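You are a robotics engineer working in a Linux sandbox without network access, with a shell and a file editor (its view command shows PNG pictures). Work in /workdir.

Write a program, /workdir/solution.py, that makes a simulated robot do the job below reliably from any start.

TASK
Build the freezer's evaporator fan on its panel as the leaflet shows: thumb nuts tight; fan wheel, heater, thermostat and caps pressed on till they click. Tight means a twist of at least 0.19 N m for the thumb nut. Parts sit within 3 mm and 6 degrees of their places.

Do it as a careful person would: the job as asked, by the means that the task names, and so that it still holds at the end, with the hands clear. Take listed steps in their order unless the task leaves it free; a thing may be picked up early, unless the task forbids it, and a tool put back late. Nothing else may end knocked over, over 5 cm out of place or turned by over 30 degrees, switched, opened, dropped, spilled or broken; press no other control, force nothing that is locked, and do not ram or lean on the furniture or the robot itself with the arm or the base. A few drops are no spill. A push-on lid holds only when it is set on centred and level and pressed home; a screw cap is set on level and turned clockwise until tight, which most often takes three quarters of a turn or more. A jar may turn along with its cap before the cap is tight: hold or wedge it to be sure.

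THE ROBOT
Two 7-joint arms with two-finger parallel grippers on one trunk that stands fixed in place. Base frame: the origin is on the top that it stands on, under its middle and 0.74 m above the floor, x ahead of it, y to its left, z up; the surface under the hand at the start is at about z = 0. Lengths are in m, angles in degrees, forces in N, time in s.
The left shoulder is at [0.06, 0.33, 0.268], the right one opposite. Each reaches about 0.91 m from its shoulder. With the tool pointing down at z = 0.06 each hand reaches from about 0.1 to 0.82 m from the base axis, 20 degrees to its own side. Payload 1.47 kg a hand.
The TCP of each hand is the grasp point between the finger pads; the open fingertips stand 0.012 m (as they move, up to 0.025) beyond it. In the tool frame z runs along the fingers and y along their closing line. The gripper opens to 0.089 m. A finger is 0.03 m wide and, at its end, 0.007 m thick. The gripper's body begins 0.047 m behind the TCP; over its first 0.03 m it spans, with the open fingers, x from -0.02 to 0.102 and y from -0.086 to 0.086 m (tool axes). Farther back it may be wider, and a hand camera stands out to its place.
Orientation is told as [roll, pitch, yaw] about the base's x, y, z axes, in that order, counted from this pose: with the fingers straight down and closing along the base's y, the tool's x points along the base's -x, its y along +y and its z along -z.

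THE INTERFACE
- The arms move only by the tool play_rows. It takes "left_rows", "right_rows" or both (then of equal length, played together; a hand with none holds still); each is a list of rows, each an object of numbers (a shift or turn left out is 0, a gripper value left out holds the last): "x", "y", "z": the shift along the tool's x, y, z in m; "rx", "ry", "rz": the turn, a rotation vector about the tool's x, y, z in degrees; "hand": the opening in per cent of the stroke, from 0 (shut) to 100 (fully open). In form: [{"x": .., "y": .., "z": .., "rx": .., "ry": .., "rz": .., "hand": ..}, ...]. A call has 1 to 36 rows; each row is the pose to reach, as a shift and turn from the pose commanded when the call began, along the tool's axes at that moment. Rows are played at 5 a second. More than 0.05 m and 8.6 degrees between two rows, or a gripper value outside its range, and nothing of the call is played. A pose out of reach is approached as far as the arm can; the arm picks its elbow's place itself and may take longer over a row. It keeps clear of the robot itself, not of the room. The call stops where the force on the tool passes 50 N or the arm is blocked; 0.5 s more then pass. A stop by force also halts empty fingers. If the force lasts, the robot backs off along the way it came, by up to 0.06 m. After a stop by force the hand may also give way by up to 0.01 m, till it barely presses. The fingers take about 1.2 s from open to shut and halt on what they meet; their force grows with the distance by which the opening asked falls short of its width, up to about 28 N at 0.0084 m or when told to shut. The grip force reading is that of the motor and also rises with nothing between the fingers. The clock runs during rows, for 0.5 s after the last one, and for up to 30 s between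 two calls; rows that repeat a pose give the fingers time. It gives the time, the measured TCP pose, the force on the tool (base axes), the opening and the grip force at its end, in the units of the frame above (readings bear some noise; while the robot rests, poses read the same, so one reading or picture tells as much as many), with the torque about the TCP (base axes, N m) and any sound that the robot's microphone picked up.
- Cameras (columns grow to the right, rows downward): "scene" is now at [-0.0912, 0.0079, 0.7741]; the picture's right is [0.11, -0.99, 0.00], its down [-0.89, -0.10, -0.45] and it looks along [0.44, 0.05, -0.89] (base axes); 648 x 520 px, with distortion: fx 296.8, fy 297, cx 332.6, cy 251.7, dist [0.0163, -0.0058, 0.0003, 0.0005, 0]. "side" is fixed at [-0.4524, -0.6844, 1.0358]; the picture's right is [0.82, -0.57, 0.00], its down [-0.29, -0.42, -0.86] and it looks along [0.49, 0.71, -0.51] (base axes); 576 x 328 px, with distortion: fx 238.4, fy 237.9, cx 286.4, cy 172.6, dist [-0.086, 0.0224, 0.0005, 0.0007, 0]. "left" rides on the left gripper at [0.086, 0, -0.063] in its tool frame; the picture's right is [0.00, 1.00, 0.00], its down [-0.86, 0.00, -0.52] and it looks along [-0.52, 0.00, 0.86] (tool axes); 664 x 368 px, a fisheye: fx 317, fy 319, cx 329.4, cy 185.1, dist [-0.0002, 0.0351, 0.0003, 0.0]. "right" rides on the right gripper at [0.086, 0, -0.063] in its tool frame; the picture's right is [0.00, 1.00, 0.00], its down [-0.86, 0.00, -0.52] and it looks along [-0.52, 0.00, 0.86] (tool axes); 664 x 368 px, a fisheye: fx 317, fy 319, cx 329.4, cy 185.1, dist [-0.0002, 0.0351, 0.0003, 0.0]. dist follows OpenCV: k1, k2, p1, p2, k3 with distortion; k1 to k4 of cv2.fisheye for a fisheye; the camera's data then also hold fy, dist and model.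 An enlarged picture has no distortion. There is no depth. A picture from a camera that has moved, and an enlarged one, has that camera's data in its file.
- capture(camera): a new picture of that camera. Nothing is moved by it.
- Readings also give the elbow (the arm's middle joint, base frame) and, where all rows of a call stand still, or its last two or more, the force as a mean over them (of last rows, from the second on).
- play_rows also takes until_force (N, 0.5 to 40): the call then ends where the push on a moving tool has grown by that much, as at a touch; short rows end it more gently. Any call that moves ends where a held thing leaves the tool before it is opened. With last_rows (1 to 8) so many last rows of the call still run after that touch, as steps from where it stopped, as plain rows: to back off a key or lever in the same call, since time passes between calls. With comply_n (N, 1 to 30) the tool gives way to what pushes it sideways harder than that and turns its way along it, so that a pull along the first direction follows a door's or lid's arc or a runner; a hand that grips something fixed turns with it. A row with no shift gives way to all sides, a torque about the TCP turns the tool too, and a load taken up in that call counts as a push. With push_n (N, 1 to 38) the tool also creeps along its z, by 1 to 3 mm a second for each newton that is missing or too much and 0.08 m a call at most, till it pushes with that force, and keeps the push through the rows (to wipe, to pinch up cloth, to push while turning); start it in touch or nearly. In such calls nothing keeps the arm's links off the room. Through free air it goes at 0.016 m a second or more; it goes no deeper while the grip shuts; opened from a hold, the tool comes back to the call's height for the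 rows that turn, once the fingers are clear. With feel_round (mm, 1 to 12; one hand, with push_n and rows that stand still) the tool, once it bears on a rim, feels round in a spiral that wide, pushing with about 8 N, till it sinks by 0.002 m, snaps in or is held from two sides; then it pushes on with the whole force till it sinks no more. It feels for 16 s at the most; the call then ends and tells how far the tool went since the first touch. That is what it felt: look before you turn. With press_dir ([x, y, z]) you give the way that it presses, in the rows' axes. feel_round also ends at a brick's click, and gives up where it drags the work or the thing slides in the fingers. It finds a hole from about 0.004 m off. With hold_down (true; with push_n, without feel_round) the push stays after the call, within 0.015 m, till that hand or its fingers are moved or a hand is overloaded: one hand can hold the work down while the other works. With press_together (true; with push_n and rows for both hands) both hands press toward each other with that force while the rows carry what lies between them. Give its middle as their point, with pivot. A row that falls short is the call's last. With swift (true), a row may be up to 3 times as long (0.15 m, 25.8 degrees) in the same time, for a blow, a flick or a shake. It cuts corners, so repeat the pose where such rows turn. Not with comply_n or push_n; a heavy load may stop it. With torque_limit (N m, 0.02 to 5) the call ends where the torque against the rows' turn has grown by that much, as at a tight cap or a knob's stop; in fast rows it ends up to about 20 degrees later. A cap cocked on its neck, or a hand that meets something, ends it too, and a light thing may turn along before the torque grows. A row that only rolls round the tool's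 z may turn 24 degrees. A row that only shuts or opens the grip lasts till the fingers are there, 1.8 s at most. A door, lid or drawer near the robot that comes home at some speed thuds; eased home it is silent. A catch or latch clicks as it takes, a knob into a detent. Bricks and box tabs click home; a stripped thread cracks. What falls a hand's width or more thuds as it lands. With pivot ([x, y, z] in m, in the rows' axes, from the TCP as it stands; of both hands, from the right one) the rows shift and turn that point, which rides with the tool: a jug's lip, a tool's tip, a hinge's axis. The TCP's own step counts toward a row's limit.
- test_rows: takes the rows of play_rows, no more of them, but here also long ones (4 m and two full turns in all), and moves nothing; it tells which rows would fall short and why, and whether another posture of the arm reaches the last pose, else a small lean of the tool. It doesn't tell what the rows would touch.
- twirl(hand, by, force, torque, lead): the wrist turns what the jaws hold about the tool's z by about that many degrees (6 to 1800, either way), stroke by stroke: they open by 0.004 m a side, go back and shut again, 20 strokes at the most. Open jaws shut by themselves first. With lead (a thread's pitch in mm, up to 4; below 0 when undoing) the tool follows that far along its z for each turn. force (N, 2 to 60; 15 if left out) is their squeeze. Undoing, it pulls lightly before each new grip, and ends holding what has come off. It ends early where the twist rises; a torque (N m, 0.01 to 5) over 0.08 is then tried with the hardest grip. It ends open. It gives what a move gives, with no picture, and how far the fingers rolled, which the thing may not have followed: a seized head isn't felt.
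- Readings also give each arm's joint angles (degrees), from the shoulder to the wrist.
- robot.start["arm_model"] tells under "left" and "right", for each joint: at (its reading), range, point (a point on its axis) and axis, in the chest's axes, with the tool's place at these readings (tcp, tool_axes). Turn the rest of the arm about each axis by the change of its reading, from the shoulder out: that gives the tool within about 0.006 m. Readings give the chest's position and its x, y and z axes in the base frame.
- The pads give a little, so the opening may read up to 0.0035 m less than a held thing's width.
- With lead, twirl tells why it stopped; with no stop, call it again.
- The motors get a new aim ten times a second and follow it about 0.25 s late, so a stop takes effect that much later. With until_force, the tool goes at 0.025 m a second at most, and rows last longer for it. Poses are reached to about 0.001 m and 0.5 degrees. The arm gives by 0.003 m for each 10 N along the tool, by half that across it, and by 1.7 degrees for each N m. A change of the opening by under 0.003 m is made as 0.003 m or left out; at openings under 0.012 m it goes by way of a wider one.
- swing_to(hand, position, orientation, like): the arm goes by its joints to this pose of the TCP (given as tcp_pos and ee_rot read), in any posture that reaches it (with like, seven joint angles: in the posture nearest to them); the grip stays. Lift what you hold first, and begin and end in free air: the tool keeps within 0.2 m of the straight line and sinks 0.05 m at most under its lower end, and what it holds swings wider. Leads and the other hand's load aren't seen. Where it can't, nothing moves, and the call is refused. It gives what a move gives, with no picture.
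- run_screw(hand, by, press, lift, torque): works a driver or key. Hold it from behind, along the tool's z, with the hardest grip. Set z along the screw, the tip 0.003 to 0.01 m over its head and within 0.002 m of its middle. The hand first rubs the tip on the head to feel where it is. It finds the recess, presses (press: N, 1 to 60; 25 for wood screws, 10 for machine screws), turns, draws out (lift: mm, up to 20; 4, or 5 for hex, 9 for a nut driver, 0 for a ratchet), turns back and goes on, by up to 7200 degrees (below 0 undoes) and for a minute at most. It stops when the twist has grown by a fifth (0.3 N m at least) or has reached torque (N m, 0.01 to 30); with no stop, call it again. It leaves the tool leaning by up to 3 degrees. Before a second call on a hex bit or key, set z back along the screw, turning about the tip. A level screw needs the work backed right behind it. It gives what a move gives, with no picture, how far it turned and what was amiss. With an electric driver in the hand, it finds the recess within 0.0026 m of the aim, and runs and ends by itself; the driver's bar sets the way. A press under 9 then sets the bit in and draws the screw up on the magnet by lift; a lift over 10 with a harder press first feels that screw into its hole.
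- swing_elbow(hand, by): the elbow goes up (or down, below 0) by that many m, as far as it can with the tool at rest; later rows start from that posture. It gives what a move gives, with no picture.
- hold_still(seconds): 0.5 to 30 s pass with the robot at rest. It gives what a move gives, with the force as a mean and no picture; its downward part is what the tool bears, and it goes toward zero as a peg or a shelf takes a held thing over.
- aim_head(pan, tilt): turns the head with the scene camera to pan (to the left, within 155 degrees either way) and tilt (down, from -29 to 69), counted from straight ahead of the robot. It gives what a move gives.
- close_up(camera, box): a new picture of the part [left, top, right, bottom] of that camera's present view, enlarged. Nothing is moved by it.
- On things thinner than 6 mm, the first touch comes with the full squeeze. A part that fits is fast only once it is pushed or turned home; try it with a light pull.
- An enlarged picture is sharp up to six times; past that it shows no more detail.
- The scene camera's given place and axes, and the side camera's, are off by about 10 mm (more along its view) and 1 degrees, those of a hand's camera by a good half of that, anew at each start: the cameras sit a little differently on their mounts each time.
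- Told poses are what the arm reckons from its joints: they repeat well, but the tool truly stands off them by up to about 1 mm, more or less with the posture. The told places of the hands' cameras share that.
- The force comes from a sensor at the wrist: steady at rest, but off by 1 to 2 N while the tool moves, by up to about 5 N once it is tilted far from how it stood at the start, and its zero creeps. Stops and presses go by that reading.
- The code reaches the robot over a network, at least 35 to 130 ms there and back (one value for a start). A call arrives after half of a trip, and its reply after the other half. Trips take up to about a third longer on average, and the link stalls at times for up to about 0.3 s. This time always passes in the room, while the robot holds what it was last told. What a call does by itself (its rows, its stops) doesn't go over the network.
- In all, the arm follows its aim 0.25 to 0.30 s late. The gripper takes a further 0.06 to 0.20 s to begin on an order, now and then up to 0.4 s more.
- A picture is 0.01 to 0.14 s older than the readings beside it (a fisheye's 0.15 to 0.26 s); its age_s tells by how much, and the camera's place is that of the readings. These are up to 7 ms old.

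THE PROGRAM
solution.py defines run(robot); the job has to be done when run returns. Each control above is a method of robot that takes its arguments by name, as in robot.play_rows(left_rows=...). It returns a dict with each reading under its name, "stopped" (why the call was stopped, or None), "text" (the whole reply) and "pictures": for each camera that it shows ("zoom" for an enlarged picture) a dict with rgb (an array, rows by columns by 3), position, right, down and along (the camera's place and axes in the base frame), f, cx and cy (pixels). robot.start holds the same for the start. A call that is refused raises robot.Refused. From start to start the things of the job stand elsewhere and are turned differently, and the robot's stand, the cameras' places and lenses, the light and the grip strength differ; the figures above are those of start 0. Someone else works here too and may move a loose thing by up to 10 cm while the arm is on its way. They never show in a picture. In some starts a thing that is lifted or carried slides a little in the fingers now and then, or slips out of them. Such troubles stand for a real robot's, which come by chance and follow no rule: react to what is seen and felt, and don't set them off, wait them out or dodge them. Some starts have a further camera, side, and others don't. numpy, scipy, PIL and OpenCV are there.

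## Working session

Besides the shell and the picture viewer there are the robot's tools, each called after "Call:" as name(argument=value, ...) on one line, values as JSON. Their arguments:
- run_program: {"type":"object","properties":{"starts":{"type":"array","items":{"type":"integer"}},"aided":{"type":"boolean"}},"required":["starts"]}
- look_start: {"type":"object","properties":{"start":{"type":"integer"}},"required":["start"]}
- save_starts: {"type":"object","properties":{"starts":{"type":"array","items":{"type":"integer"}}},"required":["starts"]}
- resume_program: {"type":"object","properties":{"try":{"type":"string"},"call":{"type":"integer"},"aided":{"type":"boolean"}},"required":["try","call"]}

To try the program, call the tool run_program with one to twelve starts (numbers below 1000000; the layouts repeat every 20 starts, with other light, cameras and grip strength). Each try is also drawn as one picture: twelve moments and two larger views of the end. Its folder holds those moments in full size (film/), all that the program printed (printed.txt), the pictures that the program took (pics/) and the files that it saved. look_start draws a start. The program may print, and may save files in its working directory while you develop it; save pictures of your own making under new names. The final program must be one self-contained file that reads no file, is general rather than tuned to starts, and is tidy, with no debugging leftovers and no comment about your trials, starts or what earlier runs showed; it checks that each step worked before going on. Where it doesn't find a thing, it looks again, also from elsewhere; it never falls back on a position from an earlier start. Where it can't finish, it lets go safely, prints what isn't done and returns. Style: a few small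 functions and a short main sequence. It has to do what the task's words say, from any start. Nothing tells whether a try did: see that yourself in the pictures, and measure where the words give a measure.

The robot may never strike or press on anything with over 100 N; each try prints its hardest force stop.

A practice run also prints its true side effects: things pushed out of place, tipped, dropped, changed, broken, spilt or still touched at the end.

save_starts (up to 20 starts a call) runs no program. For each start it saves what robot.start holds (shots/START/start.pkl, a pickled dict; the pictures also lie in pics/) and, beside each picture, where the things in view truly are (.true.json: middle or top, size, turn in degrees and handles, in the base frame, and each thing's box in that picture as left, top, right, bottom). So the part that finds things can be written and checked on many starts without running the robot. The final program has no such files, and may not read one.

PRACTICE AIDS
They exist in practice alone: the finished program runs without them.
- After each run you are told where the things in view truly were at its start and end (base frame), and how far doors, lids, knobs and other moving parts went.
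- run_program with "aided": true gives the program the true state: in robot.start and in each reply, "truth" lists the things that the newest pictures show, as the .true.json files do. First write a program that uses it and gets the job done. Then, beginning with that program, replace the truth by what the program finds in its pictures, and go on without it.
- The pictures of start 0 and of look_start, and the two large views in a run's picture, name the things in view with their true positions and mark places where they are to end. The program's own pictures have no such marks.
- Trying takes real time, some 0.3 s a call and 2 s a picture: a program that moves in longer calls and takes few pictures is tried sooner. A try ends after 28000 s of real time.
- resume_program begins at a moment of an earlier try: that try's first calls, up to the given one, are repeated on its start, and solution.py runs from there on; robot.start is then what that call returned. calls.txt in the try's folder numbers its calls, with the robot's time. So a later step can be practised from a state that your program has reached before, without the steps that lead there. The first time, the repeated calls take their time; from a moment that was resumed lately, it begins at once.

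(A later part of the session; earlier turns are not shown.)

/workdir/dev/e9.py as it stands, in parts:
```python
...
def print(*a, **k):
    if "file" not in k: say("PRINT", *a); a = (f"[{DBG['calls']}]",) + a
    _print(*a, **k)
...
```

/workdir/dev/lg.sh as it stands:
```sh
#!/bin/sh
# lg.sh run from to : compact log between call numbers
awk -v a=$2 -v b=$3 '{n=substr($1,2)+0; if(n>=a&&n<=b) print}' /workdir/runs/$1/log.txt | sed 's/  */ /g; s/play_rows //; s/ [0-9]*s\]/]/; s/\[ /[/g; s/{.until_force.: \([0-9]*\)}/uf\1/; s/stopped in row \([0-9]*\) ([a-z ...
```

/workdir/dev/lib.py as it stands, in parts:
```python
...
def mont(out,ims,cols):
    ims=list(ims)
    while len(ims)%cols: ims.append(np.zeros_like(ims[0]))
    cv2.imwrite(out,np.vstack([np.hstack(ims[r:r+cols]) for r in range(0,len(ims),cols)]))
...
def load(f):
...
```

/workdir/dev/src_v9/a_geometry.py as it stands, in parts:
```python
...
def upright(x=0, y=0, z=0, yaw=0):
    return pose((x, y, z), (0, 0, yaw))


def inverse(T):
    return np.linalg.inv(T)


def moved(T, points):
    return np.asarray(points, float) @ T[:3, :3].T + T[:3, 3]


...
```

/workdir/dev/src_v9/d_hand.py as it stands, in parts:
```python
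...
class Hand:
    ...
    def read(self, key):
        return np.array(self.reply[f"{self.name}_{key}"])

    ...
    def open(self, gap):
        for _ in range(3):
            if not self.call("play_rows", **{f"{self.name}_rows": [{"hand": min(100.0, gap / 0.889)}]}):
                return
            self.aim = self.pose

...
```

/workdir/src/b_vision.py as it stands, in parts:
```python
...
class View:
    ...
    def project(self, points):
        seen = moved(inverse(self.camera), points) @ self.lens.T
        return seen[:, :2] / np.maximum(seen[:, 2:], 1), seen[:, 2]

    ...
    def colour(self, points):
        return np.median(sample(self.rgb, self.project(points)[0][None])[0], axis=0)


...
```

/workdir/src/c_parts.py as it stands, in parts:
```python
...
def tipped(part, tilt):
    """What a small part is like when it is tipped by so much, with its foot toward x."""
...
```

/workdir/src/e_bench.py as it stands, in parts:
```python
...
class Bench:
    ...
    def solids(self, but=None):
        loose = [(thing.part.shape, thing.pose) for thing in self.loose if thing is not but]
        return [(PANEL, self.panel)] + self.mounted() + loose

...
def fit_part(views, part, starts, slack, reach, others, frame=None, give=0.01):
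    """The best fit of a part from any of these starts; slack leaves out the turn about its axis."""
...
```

```bash
cd /workdir; cp -r src dev/src_v10; sh dev/lg.sh 044_start15 315 455 190 | grep -v "fit P " | head -150
```

```text
[315] twirl {'by': 720, 'force': 15, 'torque': 0.28, 'lead': 1.5} [386. -29.4 105.8] [0.5, -0.5, 23.5] F [-0.1, -0.5, 0.1] gap 38.1 fingers rolled: 720.0 strokes: 6
[317] fit thumb nut 1.00/256 [386.54 -28.89 76.82 0.04 0.27 39.37] d [0.42 0.1 -0.3 -0.07 0.16 0. ]
[317] SEATED thumb nut [0.39 -0.19 -0.3 0.05 0.17 -0. ] tool [-0.42 -0.08 0.31]
[318] uf6 [385.9 -28.2 105. ] [0.1, 0.1, 23.5] F [-0.3, -0.4, 0.1] gap 38.1 
[319] twirl {'by': 720, 'force': 15, 'torque': 0.28, 'lead': 1.5} [386.5 -28.9 104.9] [0.0, 0.0, -12.1] F [-0.1, -0.4, 0.2] gap 38.1 fingers rolled: 20.0 strokes: 2 stopped: the twist at the
[321] fit thumb nut 0.98/260 [386.72 -28.87 76.78 0.14 0.2 39.39] d [0.31 -0.13 -0.31 0.1 0.07 -0. ]
[321] SEATED thumb nut [0.16 -0.3 -0.31 0.12 -0.01 0. ] tool [-0.33 -0.06 0.31]
[322] uf6 [386.4 -28.9 104.9] [0.0, 0.0, -12.1] F [-0.2, -0.5, 0.3] gap 38.1 
[323] twirl {'by': 720, 'force': 15, 'torque': 0.28, 'lead': 1.5} [386.7 -28.9 104.8] [0.1, -0.1, -13.7] F [-0.2, -0.3, 0.3] gap 36.0 fingers rolled: 1.0 strokes: 2 stopped: the twist at the
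[325] fit thumb nut 0.98/261 [386.74 -28.77 76.81 0.15 0.13 39.38] d [0.34 -0.2 -0.33 0.12 0.1 -0. ]
[325] SEATED thumb nut [0.13 -0.37 -0.33 0.15 0. -0. ] tool [-0.37 -0.11 0.33]
[326] [386.4 -29. 245. ] [0.1, -0.1, -13.7] F [-0.2, -0.1, 0.0] gap 36.0 
[326] ===== 7 thumb nut
[327] swing_to [308.8 454. 245.1] [0.0, 0.2, -104.9] F [0.1, -0.4, 0.3] gap 36.0 [-27 -40 0 148 0 71 49]
[328] CROWD 0
[330] [309. 453.9 245.1] [0.0, 0.2, -105.0] F [0.1, -0.4, 0.3] gap 36.0 
[331] [308.2 453.7 71.1] [0.0, 0.1, -105.0] F [-0.3, -0.2, 0.2] gap 36.0 
[332] fit thumb nut 1.00/278 [308.99 453.26 3.36 0.05 -0.01 -0. ] d [0.57 -0.99 -0.08 0.04 -0.01 -0. ]
[333] uf6 [308.8 453.3 31.3] [0.0, 0.1, -105.0] F [-0.2, -0.5, 0.4] gap 36.0 
[334] [308.8 453.3 31.3] [0.0, 0.1, -105.0] F [-0.2, -0.5, 0.4] gap 25.2 
[335] fit thumb nut 0.99/277 [308.83 453.52 4.01 0.29 0.25 -0. ] d [-0.16 0.27 0.65 0.25 0.26 -0. ]
[336] uf9 [308.8 453.2 51. ] [0.0, 0.1, -105.0] F [-0.2, -0.4, -0.4] gap 25.2 
[337] [309.1 453.1 245.4] [0.0, 0.2, -105.0] F [-0.3, -0.5, -0.4] gap 25.2 
[338] [308.9 453.1 184.3] [0.0, 0.2, -105.0] F [-0.1, -0.2, -0.5] gap 25.2 
[338] DROP 7 thumb nut lift [119.02 -459.37 156.97 0.29 -0.59 -169.38]
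[339] [308.9 453.2 184.8] [0.0, 0.2, -105.0] F [-0.3, -0.4, 0.0] gap 28.4 heard: thud
[340] hold_still {'seconds': 0.5} [239.9 -520.4 299.8] [0.0, 0.1, 180.0] F [-0.4, -0.1, -0.1] gap 88.7 
[341] [308.9 453.1 184.8] [0.0, 0.2, -105.0] F [-0.4, -0.4, -0.1] gap 0.0 
[342] [308.9 453.2 184.7] [0.0, 0.2, -105.0] F [-0.5, -0.4, -0.1] gap 32.0 
[342] PRINT thumb nut: the part slipped out of the fingers
[343] [309.1 452.9 245. ] [0.0, 0.2, -105.0] F [-0.5, -0.7, -0.1] gap 32.0 
[344] SEEN thumb nut tilt 0 32@[351. 455. 3.]
[344] SEEN thumb nut tilt 30 22@[351. 453. 3.]
[344] SEEN thumb nut tilt 180 45@[351. 454. 4.]
[344] TRUTH [352, 453, 11]/180 [386, -29, 84]/0
[345] swing_to [353.2 462. 244.9] [-0.2, -30.1, -105.0] F [-0.1, -0.4, 0.1] gap 32.0 [33 -26 -62 126 1 86 52]
[346] CROWD 1
[347] TRUTH [352, 453, 11]/180 [386, -29, 84]/0
[348] [353.2 461.7 245. ] [-0.2, -30.0, -105.0] F [-0.1, -0.4, 0.2] gap 34.8 
[349] uf8 [353.7 461.6 75.5] [-0.2, -30.1, -105.1] F [-0.3, -0.5, 0.2] gap 34.8 
[350] fit thumb nut~ 0.94/431 [351.27 453.11 4.26 -0. -0. -0. ] d [0.3 -0.62 0.4 -0. -0. -0. ]
[350] fit thumb nut 0.78/279 [351.23 453.01 0.18 0.05 0.01 -0. ] d [-1.24 -5.21 -3.82 0.05 0.01 -0. ]
[350] fit thumb nut 0.36/324 [356.81 467.43 3.05 -0.01 -0. 0. ] d [-0.16 -1.3 -0.95 -0.01 -0. 0. ]
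[350] fit thumb nut 0.25/319 [365.12 477.31 3.61 0.02 -0. 0. ] d [0.64 -0.41 -0.39 0.02 -0. 0. ]
[350] fit thumb nut 0.36/345 [356.32 480.72 5.67 -0. 0. 0. ] d [0.85 1.5 1.67 -0. 0. 0. ]
[350] fit thumb nut~ 0.35/319 [351.01 452.81 2.91 0.01 0. -114.87] d [0.03 -0.91 -1.09 0. -0. -0.76]
[350] fit thumb nut~ 0.19/356 [350.46 454.46 2.45 0. -0.02 -6.97] d [-0.52 0.74 -1.55 -0. -0.02 17.14]
[350] fit thumb nut~ 0.26/384 [350.74 451.68 2.19 -0. 0.01 72.94] d [-0.24 -2.04 -1.81 -0.01 0. 7.06]
[350] fit thumb nut~ 0.24/370 [352.68 453.93 2.55 -0.04 0.02 138.84] d [1.71 0.21 -1.45 -0.02 -0.03 -17.04]
[350] fit thumb nut~ 0.27/446 [350.54 450.74 3.19 0.01 -0.01 72.46] d [-0.43 0.02 -0.81 0.01 -0. -5.18]
[350] fit thumb nut~ 0.21/337 [352.17 449.7 6.2 -0.02 -0. 174.93] d [1.2 -1.03 2.2 -0. -0.02 7.28]
[350] fit thumb nut~ 0.16/198 [350.29 449.14 4.24 0. 0. -106.89] d [-0.68 -1.58 0.24 0. 0. -4.54]
[350] fit thumb nut~ 0.09/379 [351.8 451.25 4.32 -0. -0. -8.39] d [0.83 0.53 0.32 -0. -0. 3.96]
[350] fit thumb nut~ 0.32/392 [357.57 471.2 4.77 0.02 0. -165.81] d [0.59 0.97 0.77 0. -0.01 0.08]
[350] fit thumb nut~ 0.34/354 [355.79 468.53 3.24 0. 0. -61.93] d [-1.19 -1.69 -0.76 0.01 0. 13.95]
[350] fit thumb nut~ 0.31/501 [357.28 471.08 4.62 0. -0.04 8.65] d [0.31 0.86 0.62 0.01 -0.04 -5.47]
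[350] fit thumb nut~ 0.26/512 [356.19 468.14 3.29 -0.02 0.01 114.08] d [-0.78 -2.08 -0.71 -0.02 -0.01 9.96]
[350] fit thumb nut~ 0.15/377 [346.62 438.76 3.32 -0. -0. -0. ] d [0.15 -1.47 -0.68 -0. -0. -0. ]
[350] PRINT thumb nut: the part is not where it was
[351] [353.6 461.5 245. ] [0.0, -29.9, -105.0] F [-0.1, -0.4, -0.1] gap 34.8 
[352] TRUTH [352, 453, 11]/180 [386, -29, 84]/0
[353] swing_to [239.4 519.9 299.9] [0.0, 0.2, 180.0] F [-0.2, -0.5, -0.1] gap 34.8 [-48 -44 1 142 1 82 -48]
[354] [239.9 -520.4 299.8] [0.0, 0.1, 180.0] F [-0.4, -0.6, 0.2] gap 34.0 
[355] swing_to [295.9 -11.2 244.6] [-0.1, -0.1, -60.4] F [-0.1, -0.5, 0.3] gap 34.0 [53 -14 1 129 0 65 -66]
[356] CROWD 20
[358] uf5 [295.5 -12.1 129.4] [-0.1, 0.0, -60.5] F [-0.3, -0.5, 0.0] gap 34.0 
[360] fit thumb nut 0.23/281 [295.86 -10.89 77.88 -0.07 -0.15 -60.4 ] d [0.31 1.58 0.72 -0.18 -0. -0. ]
[360] fit thumb nut 0.25/266 [294.43 -13.15 76.32 -13.56 6.01 -60.26] d [-1.12 -0.67 -9.83 -8.35 11.55 -0.19]
[360] SEATED thumb nut none
[360] PRINT thumb nut: the part is not on its seat
[361] [295.5 -12.7 245.1] [-0.1, 0.0, -60.5] F [-0.1, -0.6, 0.2] gap 34.0 
[362] TRUTH [352, 453, 11]/180 [386, -29, 84]/0
[363] swing_to [329.8 -230.4 245.2] [0.1, 0.3, -90.0] F [-0.2, -0.9, 0.5] gap 34.0 [21 -38 0 147 0 70 -70]
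[364] TRUTH [352, 453, 11]/180 [386, -29, 84]/0
[365] swing_to [329.7 -110.7 245. ] [0.0, 0.1, -89.9] F [0.1, -0.6, 0.4] gap 34.0 [38 -25 0 138 0 67 -51]
[366] TRUTH [352, 453, 11]/180 [386, -29, 84]/0
[367] swing_to [330. -360.1 245. ] [0.0, 0.0, -89.9] F [0.2, -0.3, 0.2] gap 34.0 [-5 -41 -1 149 -1 72 -96]
[368] TRUTH [352, 453, 11]/180 [386, -29, 84]/0
[369] swing_to [419.8 -260.6 244.9] [0.2, -0.1, 179.9] F [-0.2, -0.6, 0.1] gap 34.0 [10 -20 1 135 0 66 11]
[370] TRUTH [352, 453, 11]/180 [386, -29, 84]/0
[371] swing_to [299.5 -330.7 245. ] [-0.2, 0.0, 90.0] F [0.1, -0.7, 0.3] gap 34.0 [-2 -49 1 153 1 76 89]
[372] TRUTH [352, 453, 11]/180 [386, -29, 84]/0
[373] swing_to [330.9 59.2 244.7] [0.1, -0.2, 90.0] F [-0.3, -0.3, 0.5] gap 34.0 [51 0 4 114 0 66 145]
[374] TRUTH [352, 453, 11]/180 [386, -29, 84]/0
[375] swing_to [329.3 60.2 244.6] [0.0, -0.2, -90.1] F [0.0, -0.8, 0.2] gap 34.0 [47 0 8 114 0 66 -34]
[376] TRUTH [352, 453, 11]/180 [386, -29, 84]/0
[377] swing_to [250. 60.1 244.9] [-0.1, 0.1, -179.9] F [0.2, -0.4, 0.2] gap 34.0 [58 -8 6 122 1 65 63]
[378] TRUTH [352, 453, 11]/180 [386, -29, 84]/0
[379] swing_to [449.8 -379.9 244.9] [0.1, 0.1, -30.2] F [0.2, -0.3, 0.8] gap 34.0 [-4 -15 -3 130 -1 65 -157]
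[380] TRUTH [352, 453, 11]/180 [386, -29, 84]/0
[381] swing_to [249.6 -479.7 245.1] [0.0, 0.1, -180.0] F [-0.3, -0.7, 0.3] gap 34.0 [-37 -49 -1 153 -1 76 -37]
[382] TRUTH [352, 453, 11]/180 [386, -29, 84]/0
[383] swing_to [240.4 -520.4 299.9] [-0.1, 0.1, -179.9] F [-0.2, -0.7, 0.1] gap 34.0 [-48 -44 1 141 1 82 -48]
[384] swing_to [330.4 329.5 245.1] [0.1, 0.0, 89.9] F [-0.3, -0.5, 0.5] gap 34.8 [1 -42 -1 149 -1 72 -89]
[385] SEEN thumb nut tilt 0 23@[351. 452. 3.]
[385] SEEN thumb nut tilt 60 18@[351. 449. 4.]
[385] TRUTH [352, 453, 11]/180 [386, -29, 84]/0
[386] swing_to [351.3 452.4 245.1] [0.1, 0.3, 90.1] F [-0.6, -0.4, 0.3] gap 34.8 [-22 -31 -1 143 0 69 -113]
[387] CROWD 1
[388] TRUTH [352, 453, 11]/180 [386, -29, 84]/0
[389] [351.2 451.7 245.2] [0.1, 0.1, 90.0] F [-0.5, -0.6, 0.4] gap 34.8 
[390] uf8 [350.7 452.7 70.2] [0.1, 0.1, 90.0] F [-0.3, -0.4, 0.5] gap 34.8 
[391] fit thumb nut 0.89/281 [351.74 453.92 -0.64 0.03 0.05 -0. ] d [0.67 1.25 -3.08 0.03 0.05 -0. ]
[391] fit thumb nut 0.89/281 [351.74 453.92 -0.63 0.03 0.05 -0. ] d [0.67 2.75 -4.63 0.03 0.05 -0. ]
[391] fit thumb nut 0.17/209 [339.83 471.52 4.4 -0. -0. -0. ] d [0.76 0.85 0.4 -0. -0. -0. ]
[391] fit thumb nut 0.19/280 [351.97 467.87 6.13 0.02 -0.01 0. ] d [-0.6 -1.3 2.13 0.02 -0.01 0. ]
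[391] fit thumb nut 0.18/226 [366.07 470.86 2.15 -0.01 0. 0. ] d [1.5 1.69 -1.85 -0.01 0. 0. ]
[391] fit thumb nut~ 0.71/273 [351.76 451.45 -0.16 0.02 -0.02 82.31] d [-0.81 3.28 -4.16 0.02 -0. 4.66]
[391] fit thumb nut~ 0.37/315 [352. 450.87 1.62 -0.01 0. 169.64] d [-0.57 2.7 -2.38 -0. -0.01 1.99]
[391] fit thumb nut~ 0.25/344 [351.64 449.72 0.91 -0.01 -0.01 -100.79] d [-0.93 1.55 -3.09 -0.01 0. 1.56]
[391] fit thumb nut~ 0.33/319 [351.17 450.46 2.31 -0. -0.01 -6.14] d [-1.4 2.29 -1.69 -0. -0.01 6.22]
[391] SEEN thumb nut tilt 30 102@[352. 451. -0.]
[391] fit thumb nut~ 0.37/310 [351.82 450.83 1.7 -0.02 0.02 80.62] d [-0.75 2.66 -2.3 -0.03 0. 2.97]
[391] fit thumb nut~ 0.40/325 [351.9 448.07 4.38 -0.04 0.01 155.41] d [-0.67 -0.1 0.38 -0.01 -0.03 -12.24]
[391] fit thumb nut~ 0.24/442 [352.46 450.32 2.88 -0. -0. -94.4 ] d [-0.12 2.15 -1.12 -0. 0. 7.95]
[391] fit thumb nut~ 0.24/348 [352.38 449.27 0.31 -0. 0. -7.64] d [-0.19 1.1 -3.69 0. 0. 4.71]
[391] fit thumb nut~ 0.40/454 [352.08 452.07 0.62 -0.02 -0.02 -98.55] d [-0.5 2.4 -3.38 -0.03 0. 2.62]
[391] fit thumb nut~ 0.23/448 [352.19 448.33 3.86 0. -0. -9.87] d [-0.39 -1.34 -0.14 0. -0. 1.31]
[391] fit thumb nut~ 0.25/370 [352.12 452.4 0.35 -0. -0. 86.16] d [-0.45 2.73 -3.65 -0. -0. 7.34]
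[391] fit thumb nut~ 0.25/447 [350.83 448.74 3.74 -0.03 -0. -179.39] d [-1.74 -0.93 -0.26 0. 0.02 11.79]
[391] fit thumb nut~ 0.65/419 [351.49 451.31 0.47 -0.01 -0.01 -89.9 ] d [0.42 1.64 -3.53 -0.01 0. -1.67]
[391] fit thumb nut~ 0.30/470 [352.28 450.47 3.25 0. -0.02 1.65] d [1.2 0.81 -0.75 0. -0.02 -0.11]
[391] fit thumb nut~ 0.19/439 [351.53 451.57 2.83 0.01 -0.01 87.95] d [0.46 1.9 -1.17 0.01 0. -3.81]
[391] fit thumb nut~ 0.28/470 [350.81 450.61 3. -0.01 0. 178.63] d [-0.26 0.94 -1. -0. -0.01 -3.13]
[391] fit thumb nut~ 0.13/401 [351.38 473.26 4.66 0.01 0. -0. ] d [0.3 -0.41 0.66 0.01 0. -0. ]
[391] PRINT thumb nut: the part lies otherwise than it seemed
[392] [351.2 452.5 245.3] [0.0, 0.1, 90.0] F [-0.3, -0.5, 0.2] gap 34.8 
[393] swing_to [239.7 520.3 300.3] [0.1, 0.0, -180.0] F [-0.3, -0.4, 0.3] gap 34.8 [-47 -44 0 141 0 82 -47]
[393] PRINT thumb nut: the arm can't get there
[394] swing_to [351.7 450.9 244.9] [-0.1, 0.2, -97.6] F [-1.0, -0.7, 0.3] gap 34.8 [-23 -31 0 143 0 68 60]
[395] CROWD 0
[396] TRUTH [352, 453, 11]/180 [386, -29, 84]/0
[397] [351.9 451.1 245.6] [0.0, 0.2, -97.6] F [-0.6, -0.4, 0.3] gap 34.8 
[398] uf8 [350. 452.9 68.7] [-0.1, 0.1, -97.2] F [-0.3, -0.6, 0.4] gap 34.8 
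[399] fit thumb nut~ 0.30/342 [350.28 448.16 -4.71 0.03 -0.03 83.96] d [-0.12 -4.7 -3.71 0.01 -0. 1.24]
[399] fit thumb nut 0.88/298 [351.42 452.76 -0.41 0.05 0.02 -0. ] d [-0.48 -3.11 -4.41 0.05 0.02 -0. ]
[399] fit thumb nut~ 0.60/293 [352.22 454.75 -0.62 -0.04 -0.03 -90.19] d [-1.18 -4.12 -4.62 -0.05 0. -14.9 ]
[399] fit thumb nut~ 0.30/329 [352.5 456.51 1.45 0. -0. 17.38] d [-0.9 -2.36 -2.55 0. -0. 2.67]
[399] fit thumb nut~ 0.26/366 [353.31 459.44 3.82 -0.01 0.01 100.67] d [-0.09 0.57 -0.18 -0.01 -0. -4.04]
[399] fit thumb nut~ 0.30/332 [352.3 458.2 3.2 0. -0. -157.45] d [-1.1 -0.66 -0.8 -0. -0. 7.84]
[399] fit thumb nut~ 0.41/342 [353.49 461.38 5.36 0. -0. -168.79] d [0.1 1.02 1.36 -0. -0. -2.91]
[399] fit thumb nut~ 0.36/335 [352.51 461.74 4.46 -0.01 -0.01 -92.68] d [-0.89 1.38 0.46 -0.01 0. -16.8 ]
[399] fit thumb nut~ 0.26/396 [353.27 460.52 3.48 -0. 0. 11.51] d [-0.13 0.15 -0.52 -0. 0. -2.6 ]
[399] fit thumb nut~ 0.26/518 [353.12 462.22 4.43 0.01 -0.01 100.69] d [-0.28 1.85 0.43 0.01 0. -3.43]
[399] fit thumb nut~ 0.13/400 [359.03 440.58 3.76 -0.01 0.01 115.56] d [-0.37 -0.29 -0.24 -0.01 -0.01 -0.91]
[399] fit thumb nut~ 0.05/230 [359.91 441.56 3.74 0. -0. -152.89] d [0.51 0.7 -0.26 0. -0. 0.63]
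[399] fit thumb nut~ 0.05/204 [359.25 439.11 4.27 0. -0. -57.91] d [-0.15 -1.76 0.27 0. -0. 5.62]
[399] fit thumb nut~ 0.07/260 [360.21 439.77 4.12 0. 0. 20.55] d [0.81 -1.1 0.12 0. 0. -5.92]
[399] fit thumb nut~ 0.53/438 [351.62 454.69 -0.26 -0.02 0.02 73.49] d [-0.28 -4.17 -4.26 -0.03 0.01 8.79]
[399] fit thumb nut~ 0.35/482 [352.26 456.35 2.62 -0.05 0.03 137.75] d [0.36 -2.51 -1.38 -0.03 -0.03 -16.96]
```

```bash
cd /workdir; cat > /tmp/t.py <<'E'
exec(open('/workdir/dev/lib.py').read())
ims=[]
for c in (344,350,385,391,399):
    v=load(f'runs/044_start15/v{c:04d}.pkl'); b=v.bench
    p=tipped(NUT,180); T=upright(351.3,453.1,4)
    f=fit_part([v],p,[T],(3,3,1.5,.1,.1),3,b.solids()[:3])
    radius,height=p.patch
    T=f.pose
    a = np.arctan2(*(inverse(T) @ v.camera)[1::-1, 3]) + np.linspace(-1, 1, 12) * 1.5
    P=moved(T, np.c_[radius * np.cos(a), radius * np.sin(a), 0 * a + height])
    a2=np.linspace(0,6,12)
    print(c,f.share,f.count,p.patch,v.colour(P),v.colour(moved(T,np.c_[10*np.cos(a2),10*np.sin(a2),0*a2+10])))
    im=v.rgb[...,::-1].astype(np.uint8).copy()
    for q in v.project(P)[0]: cv2.circle(im,tuple(int(x) for x in q),1,(0,0,255),-1)
    cx,cy=v.project(T[None,:3,3])[0][0].astype(int); r=40 if c in (344,385) else 150
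    im=cv2.copyMakeBorder(im,r,r,r,r,0)[cy:cy+2*r,cx:cx+2*r]
    ims.append(cv2.resize(im,(300,300)))
mont('viz/a.png',ims,5)
E
python3 /tmp/t.py
```

```text
344 0.776595744680851 94 (11.475, np.float64(5.000000000000002)) [177.22 142.84  69.22] [205.56 156.81  52.87]
350 0.9350348027842227 431 (11.475, np.float64(5.000000000000002)) [32.88 53.51 19.97] [152.25 124.25  48.7 ]
385 0.8783783783783784 74 (11.475, np.float64(5.000000000000002)) [24.8  33.48  9.55] [86.37 69.62 23.09]
391 0.8958333333333334 432 (11.475, np.float64(5.000000000000002)) [44.76 69.34 34.84] [134.94 108.37  38.69]
399 0.9094922737306843 453 (11.475, np.float64(5.000000000000002)) [22.56 38.06 17.88] [177.76 137.76  46.17]
```

View /workdir/viz/a.png

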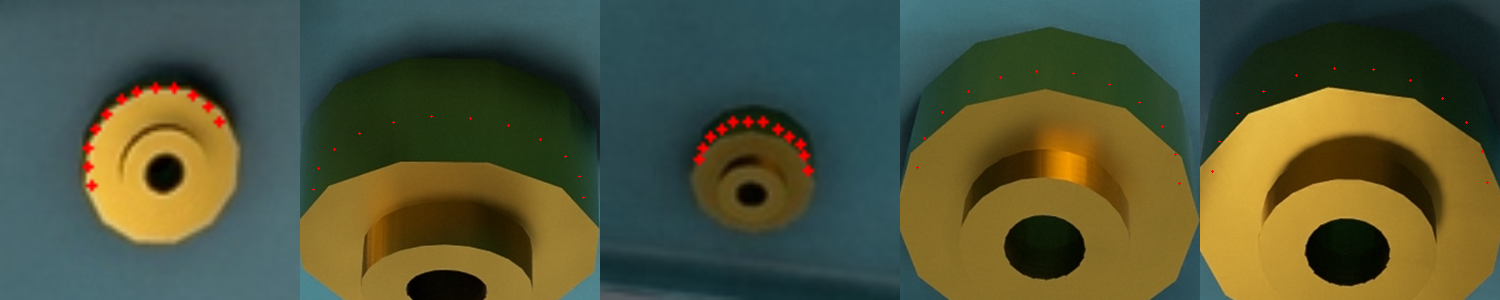

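```bash
cd /workdir; grep -n "def tipped" -A28 dev/src_v9/c_parts.py; grep -n "def toppled" -A22 dev/src_v9/c_parts.py; grep -n "def has_colour" -A10 dev/src_v9/e_bench.py
```

```text
98:def toppled(part):
99-    """What a small part is like on its side, with its foot toward x, and on its head."""
100-    length, reversible = part.patch[1], part in (SPACER, BUSH, GROMMET)
101-    shape, middle = (nut_shape(False), 9) if part is NUT else (part.shape, length / 2)
102-    on_side = replace(part, shape=Turned(shape, pose((middle, 0, part.width / 2), (0, -90, 0))),
103-                      patch=(3, part.width), size=max(length, part.width) / 2, tips=1.2, shifts=(4,), lean=-20, share=0.5,
104-                      period=180 if reversible else 360, turns=(0, 180) if reversible else (0,))
105-    if part is SPACER:
106-        on_side.shifts, on_side.lean = (0, -7, -14), -30
107-    if part is BUSH:
108-        on_side.colour = "dark"
109-    on_head = replace(part, shape=Turned(part.shape, pose((0, 0, length), (0, 180, 0))), patch=(5.3, length),
110-                      tips=2, shifts=(4,), lean=-30)
111-    return [] if part.large else [on_side] if reversible else [on_side, on_head]
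112-
113-
114-COLOURS = {
115-    "any": lambda r, g, b: True,
116-    "white": lambda r, g, b: min(r, g, b) > 0.72 * max(r, g, b) and g > 70,
117-    "black": lambda r, g, b: min(r, g, b) > 0.6 * max(r, g, b) - 8,
118-    "dark": lambda r, g, b: 0.6 * max(r, g, b) - 8 < min(r, g, b) < 85,
119-    "gold": lambda r, g, b: b < 0.75 * g and 0.7 * g < r < 1.5 * g,
120-    "red": lambda r, g, b: r > 1.4 * max(g, b),
134:def has_colour(view, part, T, known=False):
135-    """Whether a part's top has its colour. Glare bleaches it: that passes for a thing that is known to be there."""
136-    radius, height = part.patch
137-    a = np.arange(12) * np.pi / 6
138-    colour = view.colour(moved(T, np.c_[radius * np.cos(a), radius * np.sin(a), 0 * a + height]))
139-    tinged = part.colour in ("gold", "orange") and colour[2] < 0.93 * colour[0]
140-    return COLOURS[part.colour](*colour) or colour.max() > 240 and (known or tinged)
141-
142-
143-def share_in_sight(view, part, T, others):
144-    """How much of a part's outline the picture would show."""
```

```bash
cd /workdir; for s in 10 11 12 13 14 15 16 17; do echo "== $s"; grep -E "DROP |PRINT" runs/044_start$s/log.txt | sed 's/  */ /g; s/PRINT //' | cut -c1-110 | awk '{k=$0; sub(/^\[[0-9]+ [0-9]+s\] /,"",k); if(k!=p) print; else n++; p=k}' | head -42; done
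```

```text
== 10
[38 120s] DROP 0 spacer path [-171.39 63.3 187.92 -0.11 0.09 60.23]
[42 124s] spacer: the part slipped out of the fingers
[249 474s] DROP 6 thumb nut over [-45.57 -0.6 217.31 0.09 0.11 39.89]
[253 478s] thumb nut: the part slipped out of the fingers
[398 1032s] DROP 9 thermostat path [ 242.65 -1.29 210.7 -0.16 -0.22 -140.03]
[402 1037s] thermostat: the part slipped out of the fingers
[511 1234s] DROP 12 grommet path [ 64.01 45.64 218.64 0.11 0.06 79.96]
[519 1248s] grommet: the part slipped out of the fingers
[534 1276s] grommet: the part is not on its seat
[559 1347s] grommet: the part slipped out of the fingers
[575 1376s] grommet: the part sits askew
[579 1395s] grommet: things no longer lie as they did
[593 1422s] grommet: the part is not on its seat
[667 1570s] grommet: the fingers did not get to the part
[1081 2929s] grommet: things no longer lie as they did
[1087 2952s] grommet: the part is not where it was
[1088 2955s] FAILED 14 the grommet could not be put on
[1107 2985s] DROP 15 guard high [ 0.1 0.37 173.16 0.04 -0.12 179.79]
[1111 2990s] guard: the part slipped out of the fingers
[1245 3177s] The fan is built.
== 11
[66 172s] DROP 1 spacer lift [-68.95 423.74 105.59 0.16 0.12 34.42]
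[70 177s] spacer: the part slipped out of the fingers
[118 278s] DROP 2 bush high [-0.46 -0.14 45.19 0.04 0.07 19.78]
[125 291s] bush: the part slipped out of the fingers
[357 962s] DROP 8 fan wheel path [ 97.96 -83.4 201.04 0.12 0.19 90.03]
[361 967s] fan wheel: the part slipped out of the fingers
[444 1105s] DROP 10 heater high [127.48 0.64 65.6 -0.01 0.07 179.75]
[448 1110s] heater: the part slipped out of the fingers
[510 1209s] DROP 12 grommet path [102.65 -73.94 217.2 0.17 0.16 100.03]
[518 1224s] grommet: the part slipped out of the fingers
[533 1252s] grommet: the part is not on its seat
[630 1461s] grommet: the fingers did not get to the part
[764 1902s] FAILED 14 the grommet could not be put on
[780 1938s] DROP 15 guard path [ 29.95 -9.73 212.86 -0.07 -0.04 90.07]
[784 1944s] guard: the part slipped out of the fingers
[792 1955s] guard: the part is not on its seat
[915 2182s] DROP 18 cap path [ 51.74 -34.72 216.55 -0.22 0.07 -169.98]
[919 2188s] cap: the part slipped out of the fingers
[927 2200s] cap: the part is not on its seat
[966 2332s] cap: things no longer lie as they did
[1004 2688s] cap: the arm can't get there
[1007 2691s] cap: things no longer lie as they did
[1025 2899s] cap: the arm can't get there
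[1025 2899s] FAILED 19 the cap could not be put on
[1025 2899s] The fan is built.
== 12
[231 399s] DROP 6 thumb nut path [-172.33 12.18 217.02 0.02 -0.04 40.21]
[235 404s] thumb nut: the part slipped out of the fingers
[298 685s] thumb nut: things no longer lie as they did
[332 781s] DROP 7 thumb nut path [-130.98 48.34 216.52 -0.06 0.03 -49.96]
[336 786s] thumb nut: the part slipped out of the fingers
[344 817s] thumb nut: the part is not on its seat
[451 1229s] DROP 9 thermostat high [171.37 29.73 48.9 -0.01 -0.12 40.17]
[455 1234s] thermostat: the part slipped out of the fingers
[489 1288s] DROP 10 heater high [128.1 0.77 66.05 -0.04 0.25 179.86]
[493 1294s] heater: the part slipped out of the fingers
[526 1351s] DROP 11 grommet high [ -63.86 -63.68 173.56 -0.22 -0.31 -169.86]
[533 1365s] grommet: the part slipped out of the fingers
[609 1513s] DROP 13 grommet path [233.59 -61.28 218.33 0.22 0.19 40.1 ]
[617 1528s] grommet: the part slipped out of the fingers
[632 1555s] grommet: the part is not on its seat
[676 1655s] grommet: the fingers did not get to the part
[693 1702s] grommet: the part lies otherwise than it seemed
[698 1715s] grommet: things no longer lie as they did
[706 1743s] grommet: the fingers did not get to the part
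[762 1890s] grommet: the panel is not where it was
[820 2032s] grommet: the arm can't get there
[835 2067s] grommet: the panel is not where it was
[893 2206s] FAILED 14 the grommet could not be put on
[897 2220s] guard: things no longer lie as they did
[968 3106s] FAILED 15 no guard was found
[968 3106s] Stopped: no guard was found. Not put on: guard, cap, cap, cap, cap
== 13
[233 406s] DROP 6 thumb nut high [-45.6 -0.84 116.24 0.24 0.1 40.05]
[237 412s] thumb nut: the part slipped out of the fingers
[579 1253s] DROP 15 guard over [ 0.47 -1.04 213.35 -0.13 0. -179.71]
[583 1259s] guard: the part slipped out of the fingers
[657 1378s] DROP 17 cap path [-17.41 -25.18 216.2 -0.04 0.24 9.93]
[661 1382s] cap: the part slipped out of the fingers
[731 1544s] cap: the fingers did not get to the part
[742 1641s] cap: things no longer lie as they did
[764 1816s] cap: the fingers did not get to the part
[767 1849s] cap: the arm can't get there
[770 1853s] cap: things no longer lie as they did
[796 2151s] cap: the arm can't get there
[796 2151s] FAILED 19 the cap could not be put on
[796 2151s] The fan is built.
== 14
[193 344s] strap: the part is not where it was
[250 439s] DROP 6 thumb nut low [-45.93 -0.41 93.57 -0.1 0.22 89.94]
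[254 444s] thumb nut: the part slipped out of the fingers
[300 695s] DROP 7 thumb nut lift [ 68.11 -345.11 116.66 0.41 0.31 -178.69]
[304 700s] thumb nut: the part slipped out of the fingers
[417 1075s] DROP 9 thermostat over [171.35 30.32 210.58 0.13 0.07 60.07]
[421 1080s] thermostat: the part slipped out of the fingers
[429 1097s] thermostat: the part is not on its seat
[534 1400s] DROP 11 grommet path [-49.14 -2.3 218.42 0.05 -0.17 -50.06]
[542 1415s] grommet: the part slipped out of the fingers
[557 1442s] grommet: the part is not on its seat
[608 1539s] grommet: things no longer lie as they did
[780 1853s] DROP 16 cap path [-54.39 -87.51 216.81 0.15 -0.1 49.94]
[784 1858s] cap: the part slipped out of the fingers
[791 1865s] cap: the part is not on its seat
[893 2105s] cap: the fingers did not get to the part
[1027 2942s] FAILED 19 the cap could not be put on
[1027 2942s] The fan is built.
== 15
[338 722s] DROP 7 thumb nut lift [ 119.02 -459.37 156.97 0.29 -0.59 -169.38]
[342 727s] thumb nut: the part slipped out of the fingers
[350 759s] thumb nut: the part is not where it was
[360 793s] thumb nut: the part is not on its seat
[391 1075s] thumb nut: the part lies otherwise than it seemed
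[393 1086s] thumb nut: the arm can't get there
[399 1099s] thumb nut: the part is not where it was
[425 1232s] thumb nut: the part is not on its seat
[434 1333s] thumb nut: the arm can't get there
[437 1337s] thumb nut: things no longer lie as they did
[444 1416s] thumb nut: the arm can't get there
[447 1419s] thumb nut: things no longer lie as they did
[453 1468s] FAILED 7 the thumb nut could not be put on
[527 1623s] heater: the fingers did not get to the part
[544 1664s] DROP 10 heater over [127.36 -0.31 224.74 0.09 -0.19 -0.03]
[548 1670s] heater: the part slipped out of the fingers
[625 1793s] DROP 12 grommet low [-64.12 63.76 149.87 -0.17 -0.1 -89.94]
[632 1806s] grommet: the part slipped out of the fingers
[694 1921s] DROP 14 grommet lift [ -37.42 355.71 130.81 -0.95 -0.01 -169.64]
[728 1995s] grommet: the part is not on its seat
[793 2113s] DROP 15 guard path [ -8.76 13.54 213.12 -0.29 0.03 -90.24]
[797 2118s] guard: the part slipped out of the fingers
[804 2126s] guard: the part is not on its seat
[916 2329s] DROP 18 cap lift [ 109.63 -330.76 201.13 0.27 -0.13 -169.4 ]
[920 2334s] cap: the part slipped out of the fingers
[994 2495s] The fan is built.
== 16
[398 960s] DROP 9 thermostat high [ 170.89 30.27 48.46 0.08 -0.02 -120.03]
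[402 965s] thermostat: the part slipped out of the fingers
[434 1013s] DROP 10 heater path [ 61.97 186.63 224.63 0.01 -0.05 0.01]
[438 1017s] heater: the part slipped out of the fingers
[618 1273s] DROP 15 guard path [-20.65 143. 212.51 0.12 -0.31 179.92]
[622 1278s] guard: the part slipped out of the fingers
[683 1399s] DROP 16 cap path [ -17.17 -141.44 217.78 -0.09 -0.09 49.91]
[687 1404s] cap: the part slipped out of the fingers
[788 1624s] cap: the fingers did not get to the part
[802 1694s] DROP 19 cap lift [ -13.91 -141.59 177.74 -0.02 -0.06 176.72]
[806 1698s] cap: the part slipped out of the fingers
[815 1753s] cap: the fingers did not get to the part
[849 1850s] The fan is built.
== 17
[442 1049s] grommet: the fingers did not get to the part
[458 1090s] DROP 11 grommet path [ 40.58 119.39 218.72 -0.24 -0.1 -130.03]
[466 1106s] grommet: the part slipped out of the fingers
[481 1134s] grommet: the part is not on its seat
[513 1218s] grommet: the part slipped out of the fingers
[528 1246s] grommet: the part is not on its seat
[642 1478s] grommet: the fingers did not get to the part
[657 1513s] grommet: things no longer lie as they did
[737 1717s] DROP 15 guard over [ -0.12 -0.8 212.33 -0.28 0.03 -179.87]
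[741 1722s] guard: the part slipped out of the fingers
[749 1734s] guard: the part sits askew
[929 2012s] The fan is built.
```

```bash
cd /workdir; cat dev/slips.py; python3 dev/slips.py | tail -50
```

```text
import glob,re
for f in sorted(glob.glob('runs/0*/log.txt')):
    ls=[l for l in open(f).read().split('\n') if re.match(r'\[\d+ \d+s\] (play_rows|swing_to|twirl|PRINT)',l)]
    if re.match(r'runs/0(3[5789])',f): continue
    for i,l in enumerate(ls):
        if 'slipped out' in l:
            j=max((k for k in range(i) if "'until_force': 9" in ls[k]),default=None)
            if j is None: continue
            t=lambda l:int(re.match(r'\[\d+ (\d+)s',l)[1])
            print(f.split('/')[1], l.split('PRINT')[1].split(':')[0].strip(), 'moves after lift',i-1-j,'dt',t(ls[i-1])-t(ls[j-1]), '|', re.sub(' +',' ',ls[i-1])[:75])
043_start5 thumb nut moves after lift 6 dt 15 | [241 411s] play_rows left [375. 242.1 245.2] [-0.3, -0.2, -135.7] F [0.2, 0
043_start5 thumb nut moves after lift 13 dt 30 | [332 721s] play_rows left [430.5 306.8 505. ] [57.8, 47.5, -130.3] F [0.8, 
043_start6 motor moves after lift 6 dt 12 | [135 254s] play_rows left [378.8 158.3 244.9] [0.1, 0.3, 152.1] F [-0.2, -0
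043_start6 guard moves after lift 6 dt 13 | [594 1227s] play_rows right [389.7 -52.3 244.5] [-0.3, 0.2, 152.2] F [0.3, 
043_start7 thumb nut moves after lift 1 dt 5 | [292 647s] play_rows left [208.6 428.7 52.1] [-0.1, 0.0, 0.0] F [0.0, -0.3,
043_start7 heater moves after lift 7 dt 17 | [445 1045s] play_rows right [267.4 20.7 63.2] [0.0, 0.0, -78.9] F [0.5, 0.3
043_start7 guard moves after lift 6 dt 15 | [631 1338s] play_rows right [405.2 -55.6 244.5] [-0.1, 0.1, -169.6] F [0.4,
043_start8 thumb nut moves after lift 6 dt 15 | [235 394s] play_rows left [352.8 292. 244.3] [0.3, -0.5, -140.4] F [0.1, -0
043_start8 thumb nut moves after lift 5 dt 13 | [305 670s] play_rows left [368.4 36.1 244.9] [0.4, 0.2, 134.7] F [-0.3, -0.
043_start9 thumb nut moves after lift 11 dt 24 | [251 408s] play_rows left [300. 166.3 245.2] [0.5, -0.5, 173.8] F [0.0, -0.
044_start10 spacer moves after lift 6 dt 12 | [42 124s] play_rows left [380.2 253.5 245.1] [0.3, -0.3, 169.9] F [-0.2, 0.
044_start10 thumb nut moves after lift 5 dt 13 | [253 478s] play_rows left [326.3 123.6 244.7] [0.6, -0.2, -135.3] F [-0.2, 
044_start10 thermostat moves after lift 11 dt 22 | [402 1037s] play_rows right [ 347.5 -164.5 245. ] [0.2, -0.1, 134.2] F [0.3
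044_start10 grommet moves after lift 8 dt 23 | [519 1248s] play_rows right [388.9 145.6 245.1] [0.0, 0.3, -125.7] F [0.2, 
044_start10 grommet moves after lift 5 dt 28 | [559 1347s] play_rows right [386.6 142.4 209.7] [-0.6, 8.1, -126.0] F [0.2,
044_start10 guard moves after lift 6 dt 15 | [1111 2990s] play_rows right [329.8 78.3 204.6] [0.3, 0.4, -85.7] F [-0.4, 
044_start11 spacer moves after lift 5 dt 11 | [70 177s] play_rows left [377.2 450.2 163.9] [0.1, -0.1, -165.1] F [-0.1, 0
044_start11 bush moves after lift 7 dt 23 | [125 291s] play_rows left [194.1 63.1 75.6] [-0.4, 0.0, 165.5] F [-0.1, 0.2
044_start11 fan wheel moves after lift 6 dt 12 | [361 967s] play_rows right [227.9 -61.7 245.2] [-0.1, 0.2, -94.6] F [-0.4, 
044_start11 heater moves after lift 6 dt 16 | [448 1110s] play_rows right [300.5 -7.9 85.6] [0.1, 0.1, -123.6] F [-0.5, -
044_start11 grommet moves after lift 8 dt 26 | [518 1224s] play_rows right [175.4 151.7 244.7] [0.5, -0.2, -113.7] F [-0.6
044_start11 guard moves after lift 6 dt 15 | [784 1944s] play_rows right [213.3 38. 245. ] [-0.1, 0.0, -123.6] F [-0.8, 
044_start11 cap moves after lift 11 dt 24 | [919 2188s] play_rows left [216.1 2.6 244.8] [0.0, 0.0, 95.5] F [-0.6, -0.3
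044_start12 thumb nut moves after lift 6 dt 15 | [235 404s] play_rows left [297.3 260.8 244.4] [0.8, -0.3, -137.4] F [-0.2, 
044_start12 thumb nut moves after lift 6 dt 15 | [336 786s] play_rows left [335.8 221.3 244.5] [0.8, 0.3, 42.8] F [0.1, 0.3,
044_start12 thermostat moves after lift 6 dt 16 | [455 1234s] play_rows right [332.8 -84.3 83. ] [0.0, -0.1, 132.5] F [0.3, 0
044_start12 heater moves after lift 6 dt 16 | [493 1294s] play_rows right [298.1 -38. 85.6] [0.0, -0.1, -177.6] F [0.5, 0
044_start12 grommet moves after lift 7 dt 25 | [533 1365s] play_rows right [225.5 149.5 200.8] [0.1, 0.1, -77.6] F [0.5, 0
044_start12 grommet moves after lift 13 dt 34 | [617 1528s] play_rows right [230.2 21.9 244.9] [0.6, -0.3, -32.9] F [0.3, 0
044_start13 thumb nut moves after lift 6 dt 18 | [237 412s] play_rows left [447.7 48.8 144.1] [0.4, 0.0, 128.2] F [1.3, -0.1
044_start13 guard moves after lift 5 dt 12 | [583 1259s] play_rows right [401.9 51.7 244.5] [-0.2, 0.3, -166.5] F [-0.3,
044_start13 cap moves after lift 11 dt 22 | [661 1382s] play_rows left [419.3 75.1 244.5] [0.1, 0.3, 128.0] F [0.5, 0.7
044_start14 thumb nut moves after lift 7 dt 20 | [254 444s] play_rows left [351.2 62.8 121. ] [0.0, 0.0, 178.6] F [-0.1, -0.
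044_start14 thumb nut moves after lift 5 dt 12 | [304 700s] play_rows left [246.7 410.2 144.5] [-0.1, -0.1, -0.1] F [-0.4, 0
044_start14 thermostat moves after lift 10 dt 22 | [421 1080s] play_rows right [137.7 37.3 244.6] [0.3, 0.2, -32.0] F [-0.1, 0
044_start14 grommet moves after lift 13 dt 34 | [542 1415s] play_rows right [369.6 124.8 245. ] [-0.4, 0.0, -142.0] F [-0.2
044_start14 cap moves after lift 11 dt 24 | [784 1858s] play_rows left [361.4 150. 245.1] [-0.2, 0.2, -161.9] F [-0.2, 
044_start15 thumb nut moves after lift 5 dt 11 | [342 727s] play_rows left [308.9 453.2 184.7] [0.0, 0.2, -105.0] F [-0.5, -
044_start15 heater moves after lift 5 dt 12 | [548 1670s] play_rows right [216.1 4.3 245.4] [-0.4, 0.1, -100.6] F [0.4, -
044_start15 grommet moves after lift 13 dt 35 | [632 1806s] play_rows right [391.8 -95.4 176.5] [0.1, 1.5, 154.6] F [0.2, -
044_start15 guard moves after lift 6 dt 14 | [797 2118s] play_rows right [346.9 -35.5 245.3] [0.0, -0.1, -130.3] F [0.2,
044_start15 cap moves after lift 5 dt 11 | [920 2334s] play_rows left [297.6 327. 230.1] [0.0, 0.0, -150.0] F [-0.2, -
044_start16 thermostat moves after lift 6 dt 15 | [402 965s] play_rows right [194.2 0.1 83. ] [0.0, 0.5, -26.2] F [0.3, 0.1, 
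044_start16 heater moves after lift 6 dt 13 | [438 1017s] play_rows right [ 319. -150.8 244.7] [-0.3, -0.4, -86.3] F [0.4
044_start16 guard moves after lift 6 dt 14 | [622 1278s] play_rows right [ 398.1 -102.9 244.8] [0.1, 0.1, -176.5] F [0.0
044_start16 cap moves after lift 11 dt 24 | [687 1404s] play_rows left [376.3 179.9 245.6] [-0.2, 0.2, -156.6] F [0.1, 
044_start16 cap moves after lift 5 dt 10 | [806 1698s] play_rows left [375.4 175.2 205.4] [0.1, 0.0, -75.0] F [-0.4, -
044_start17 grommet moves after lift 8 dt 25 | [466 1106s] play_rows right [347.4 180.6 244.6] [-0.4, 0.2, -117.6] F [0.4,
044_start17 grommet moves after lift 9 dt 28 | [513 1218s] play_rows right [346.1 180.7 244.9] [0.1, 0.4, -118.0] F [0.5, 
044_start17 guard moves after lift 5 dt 12 | [741 1722s] play_rows right [320.8 94.9 245.2] [0.0, 0.3, -168.0] F [0.4, -
```

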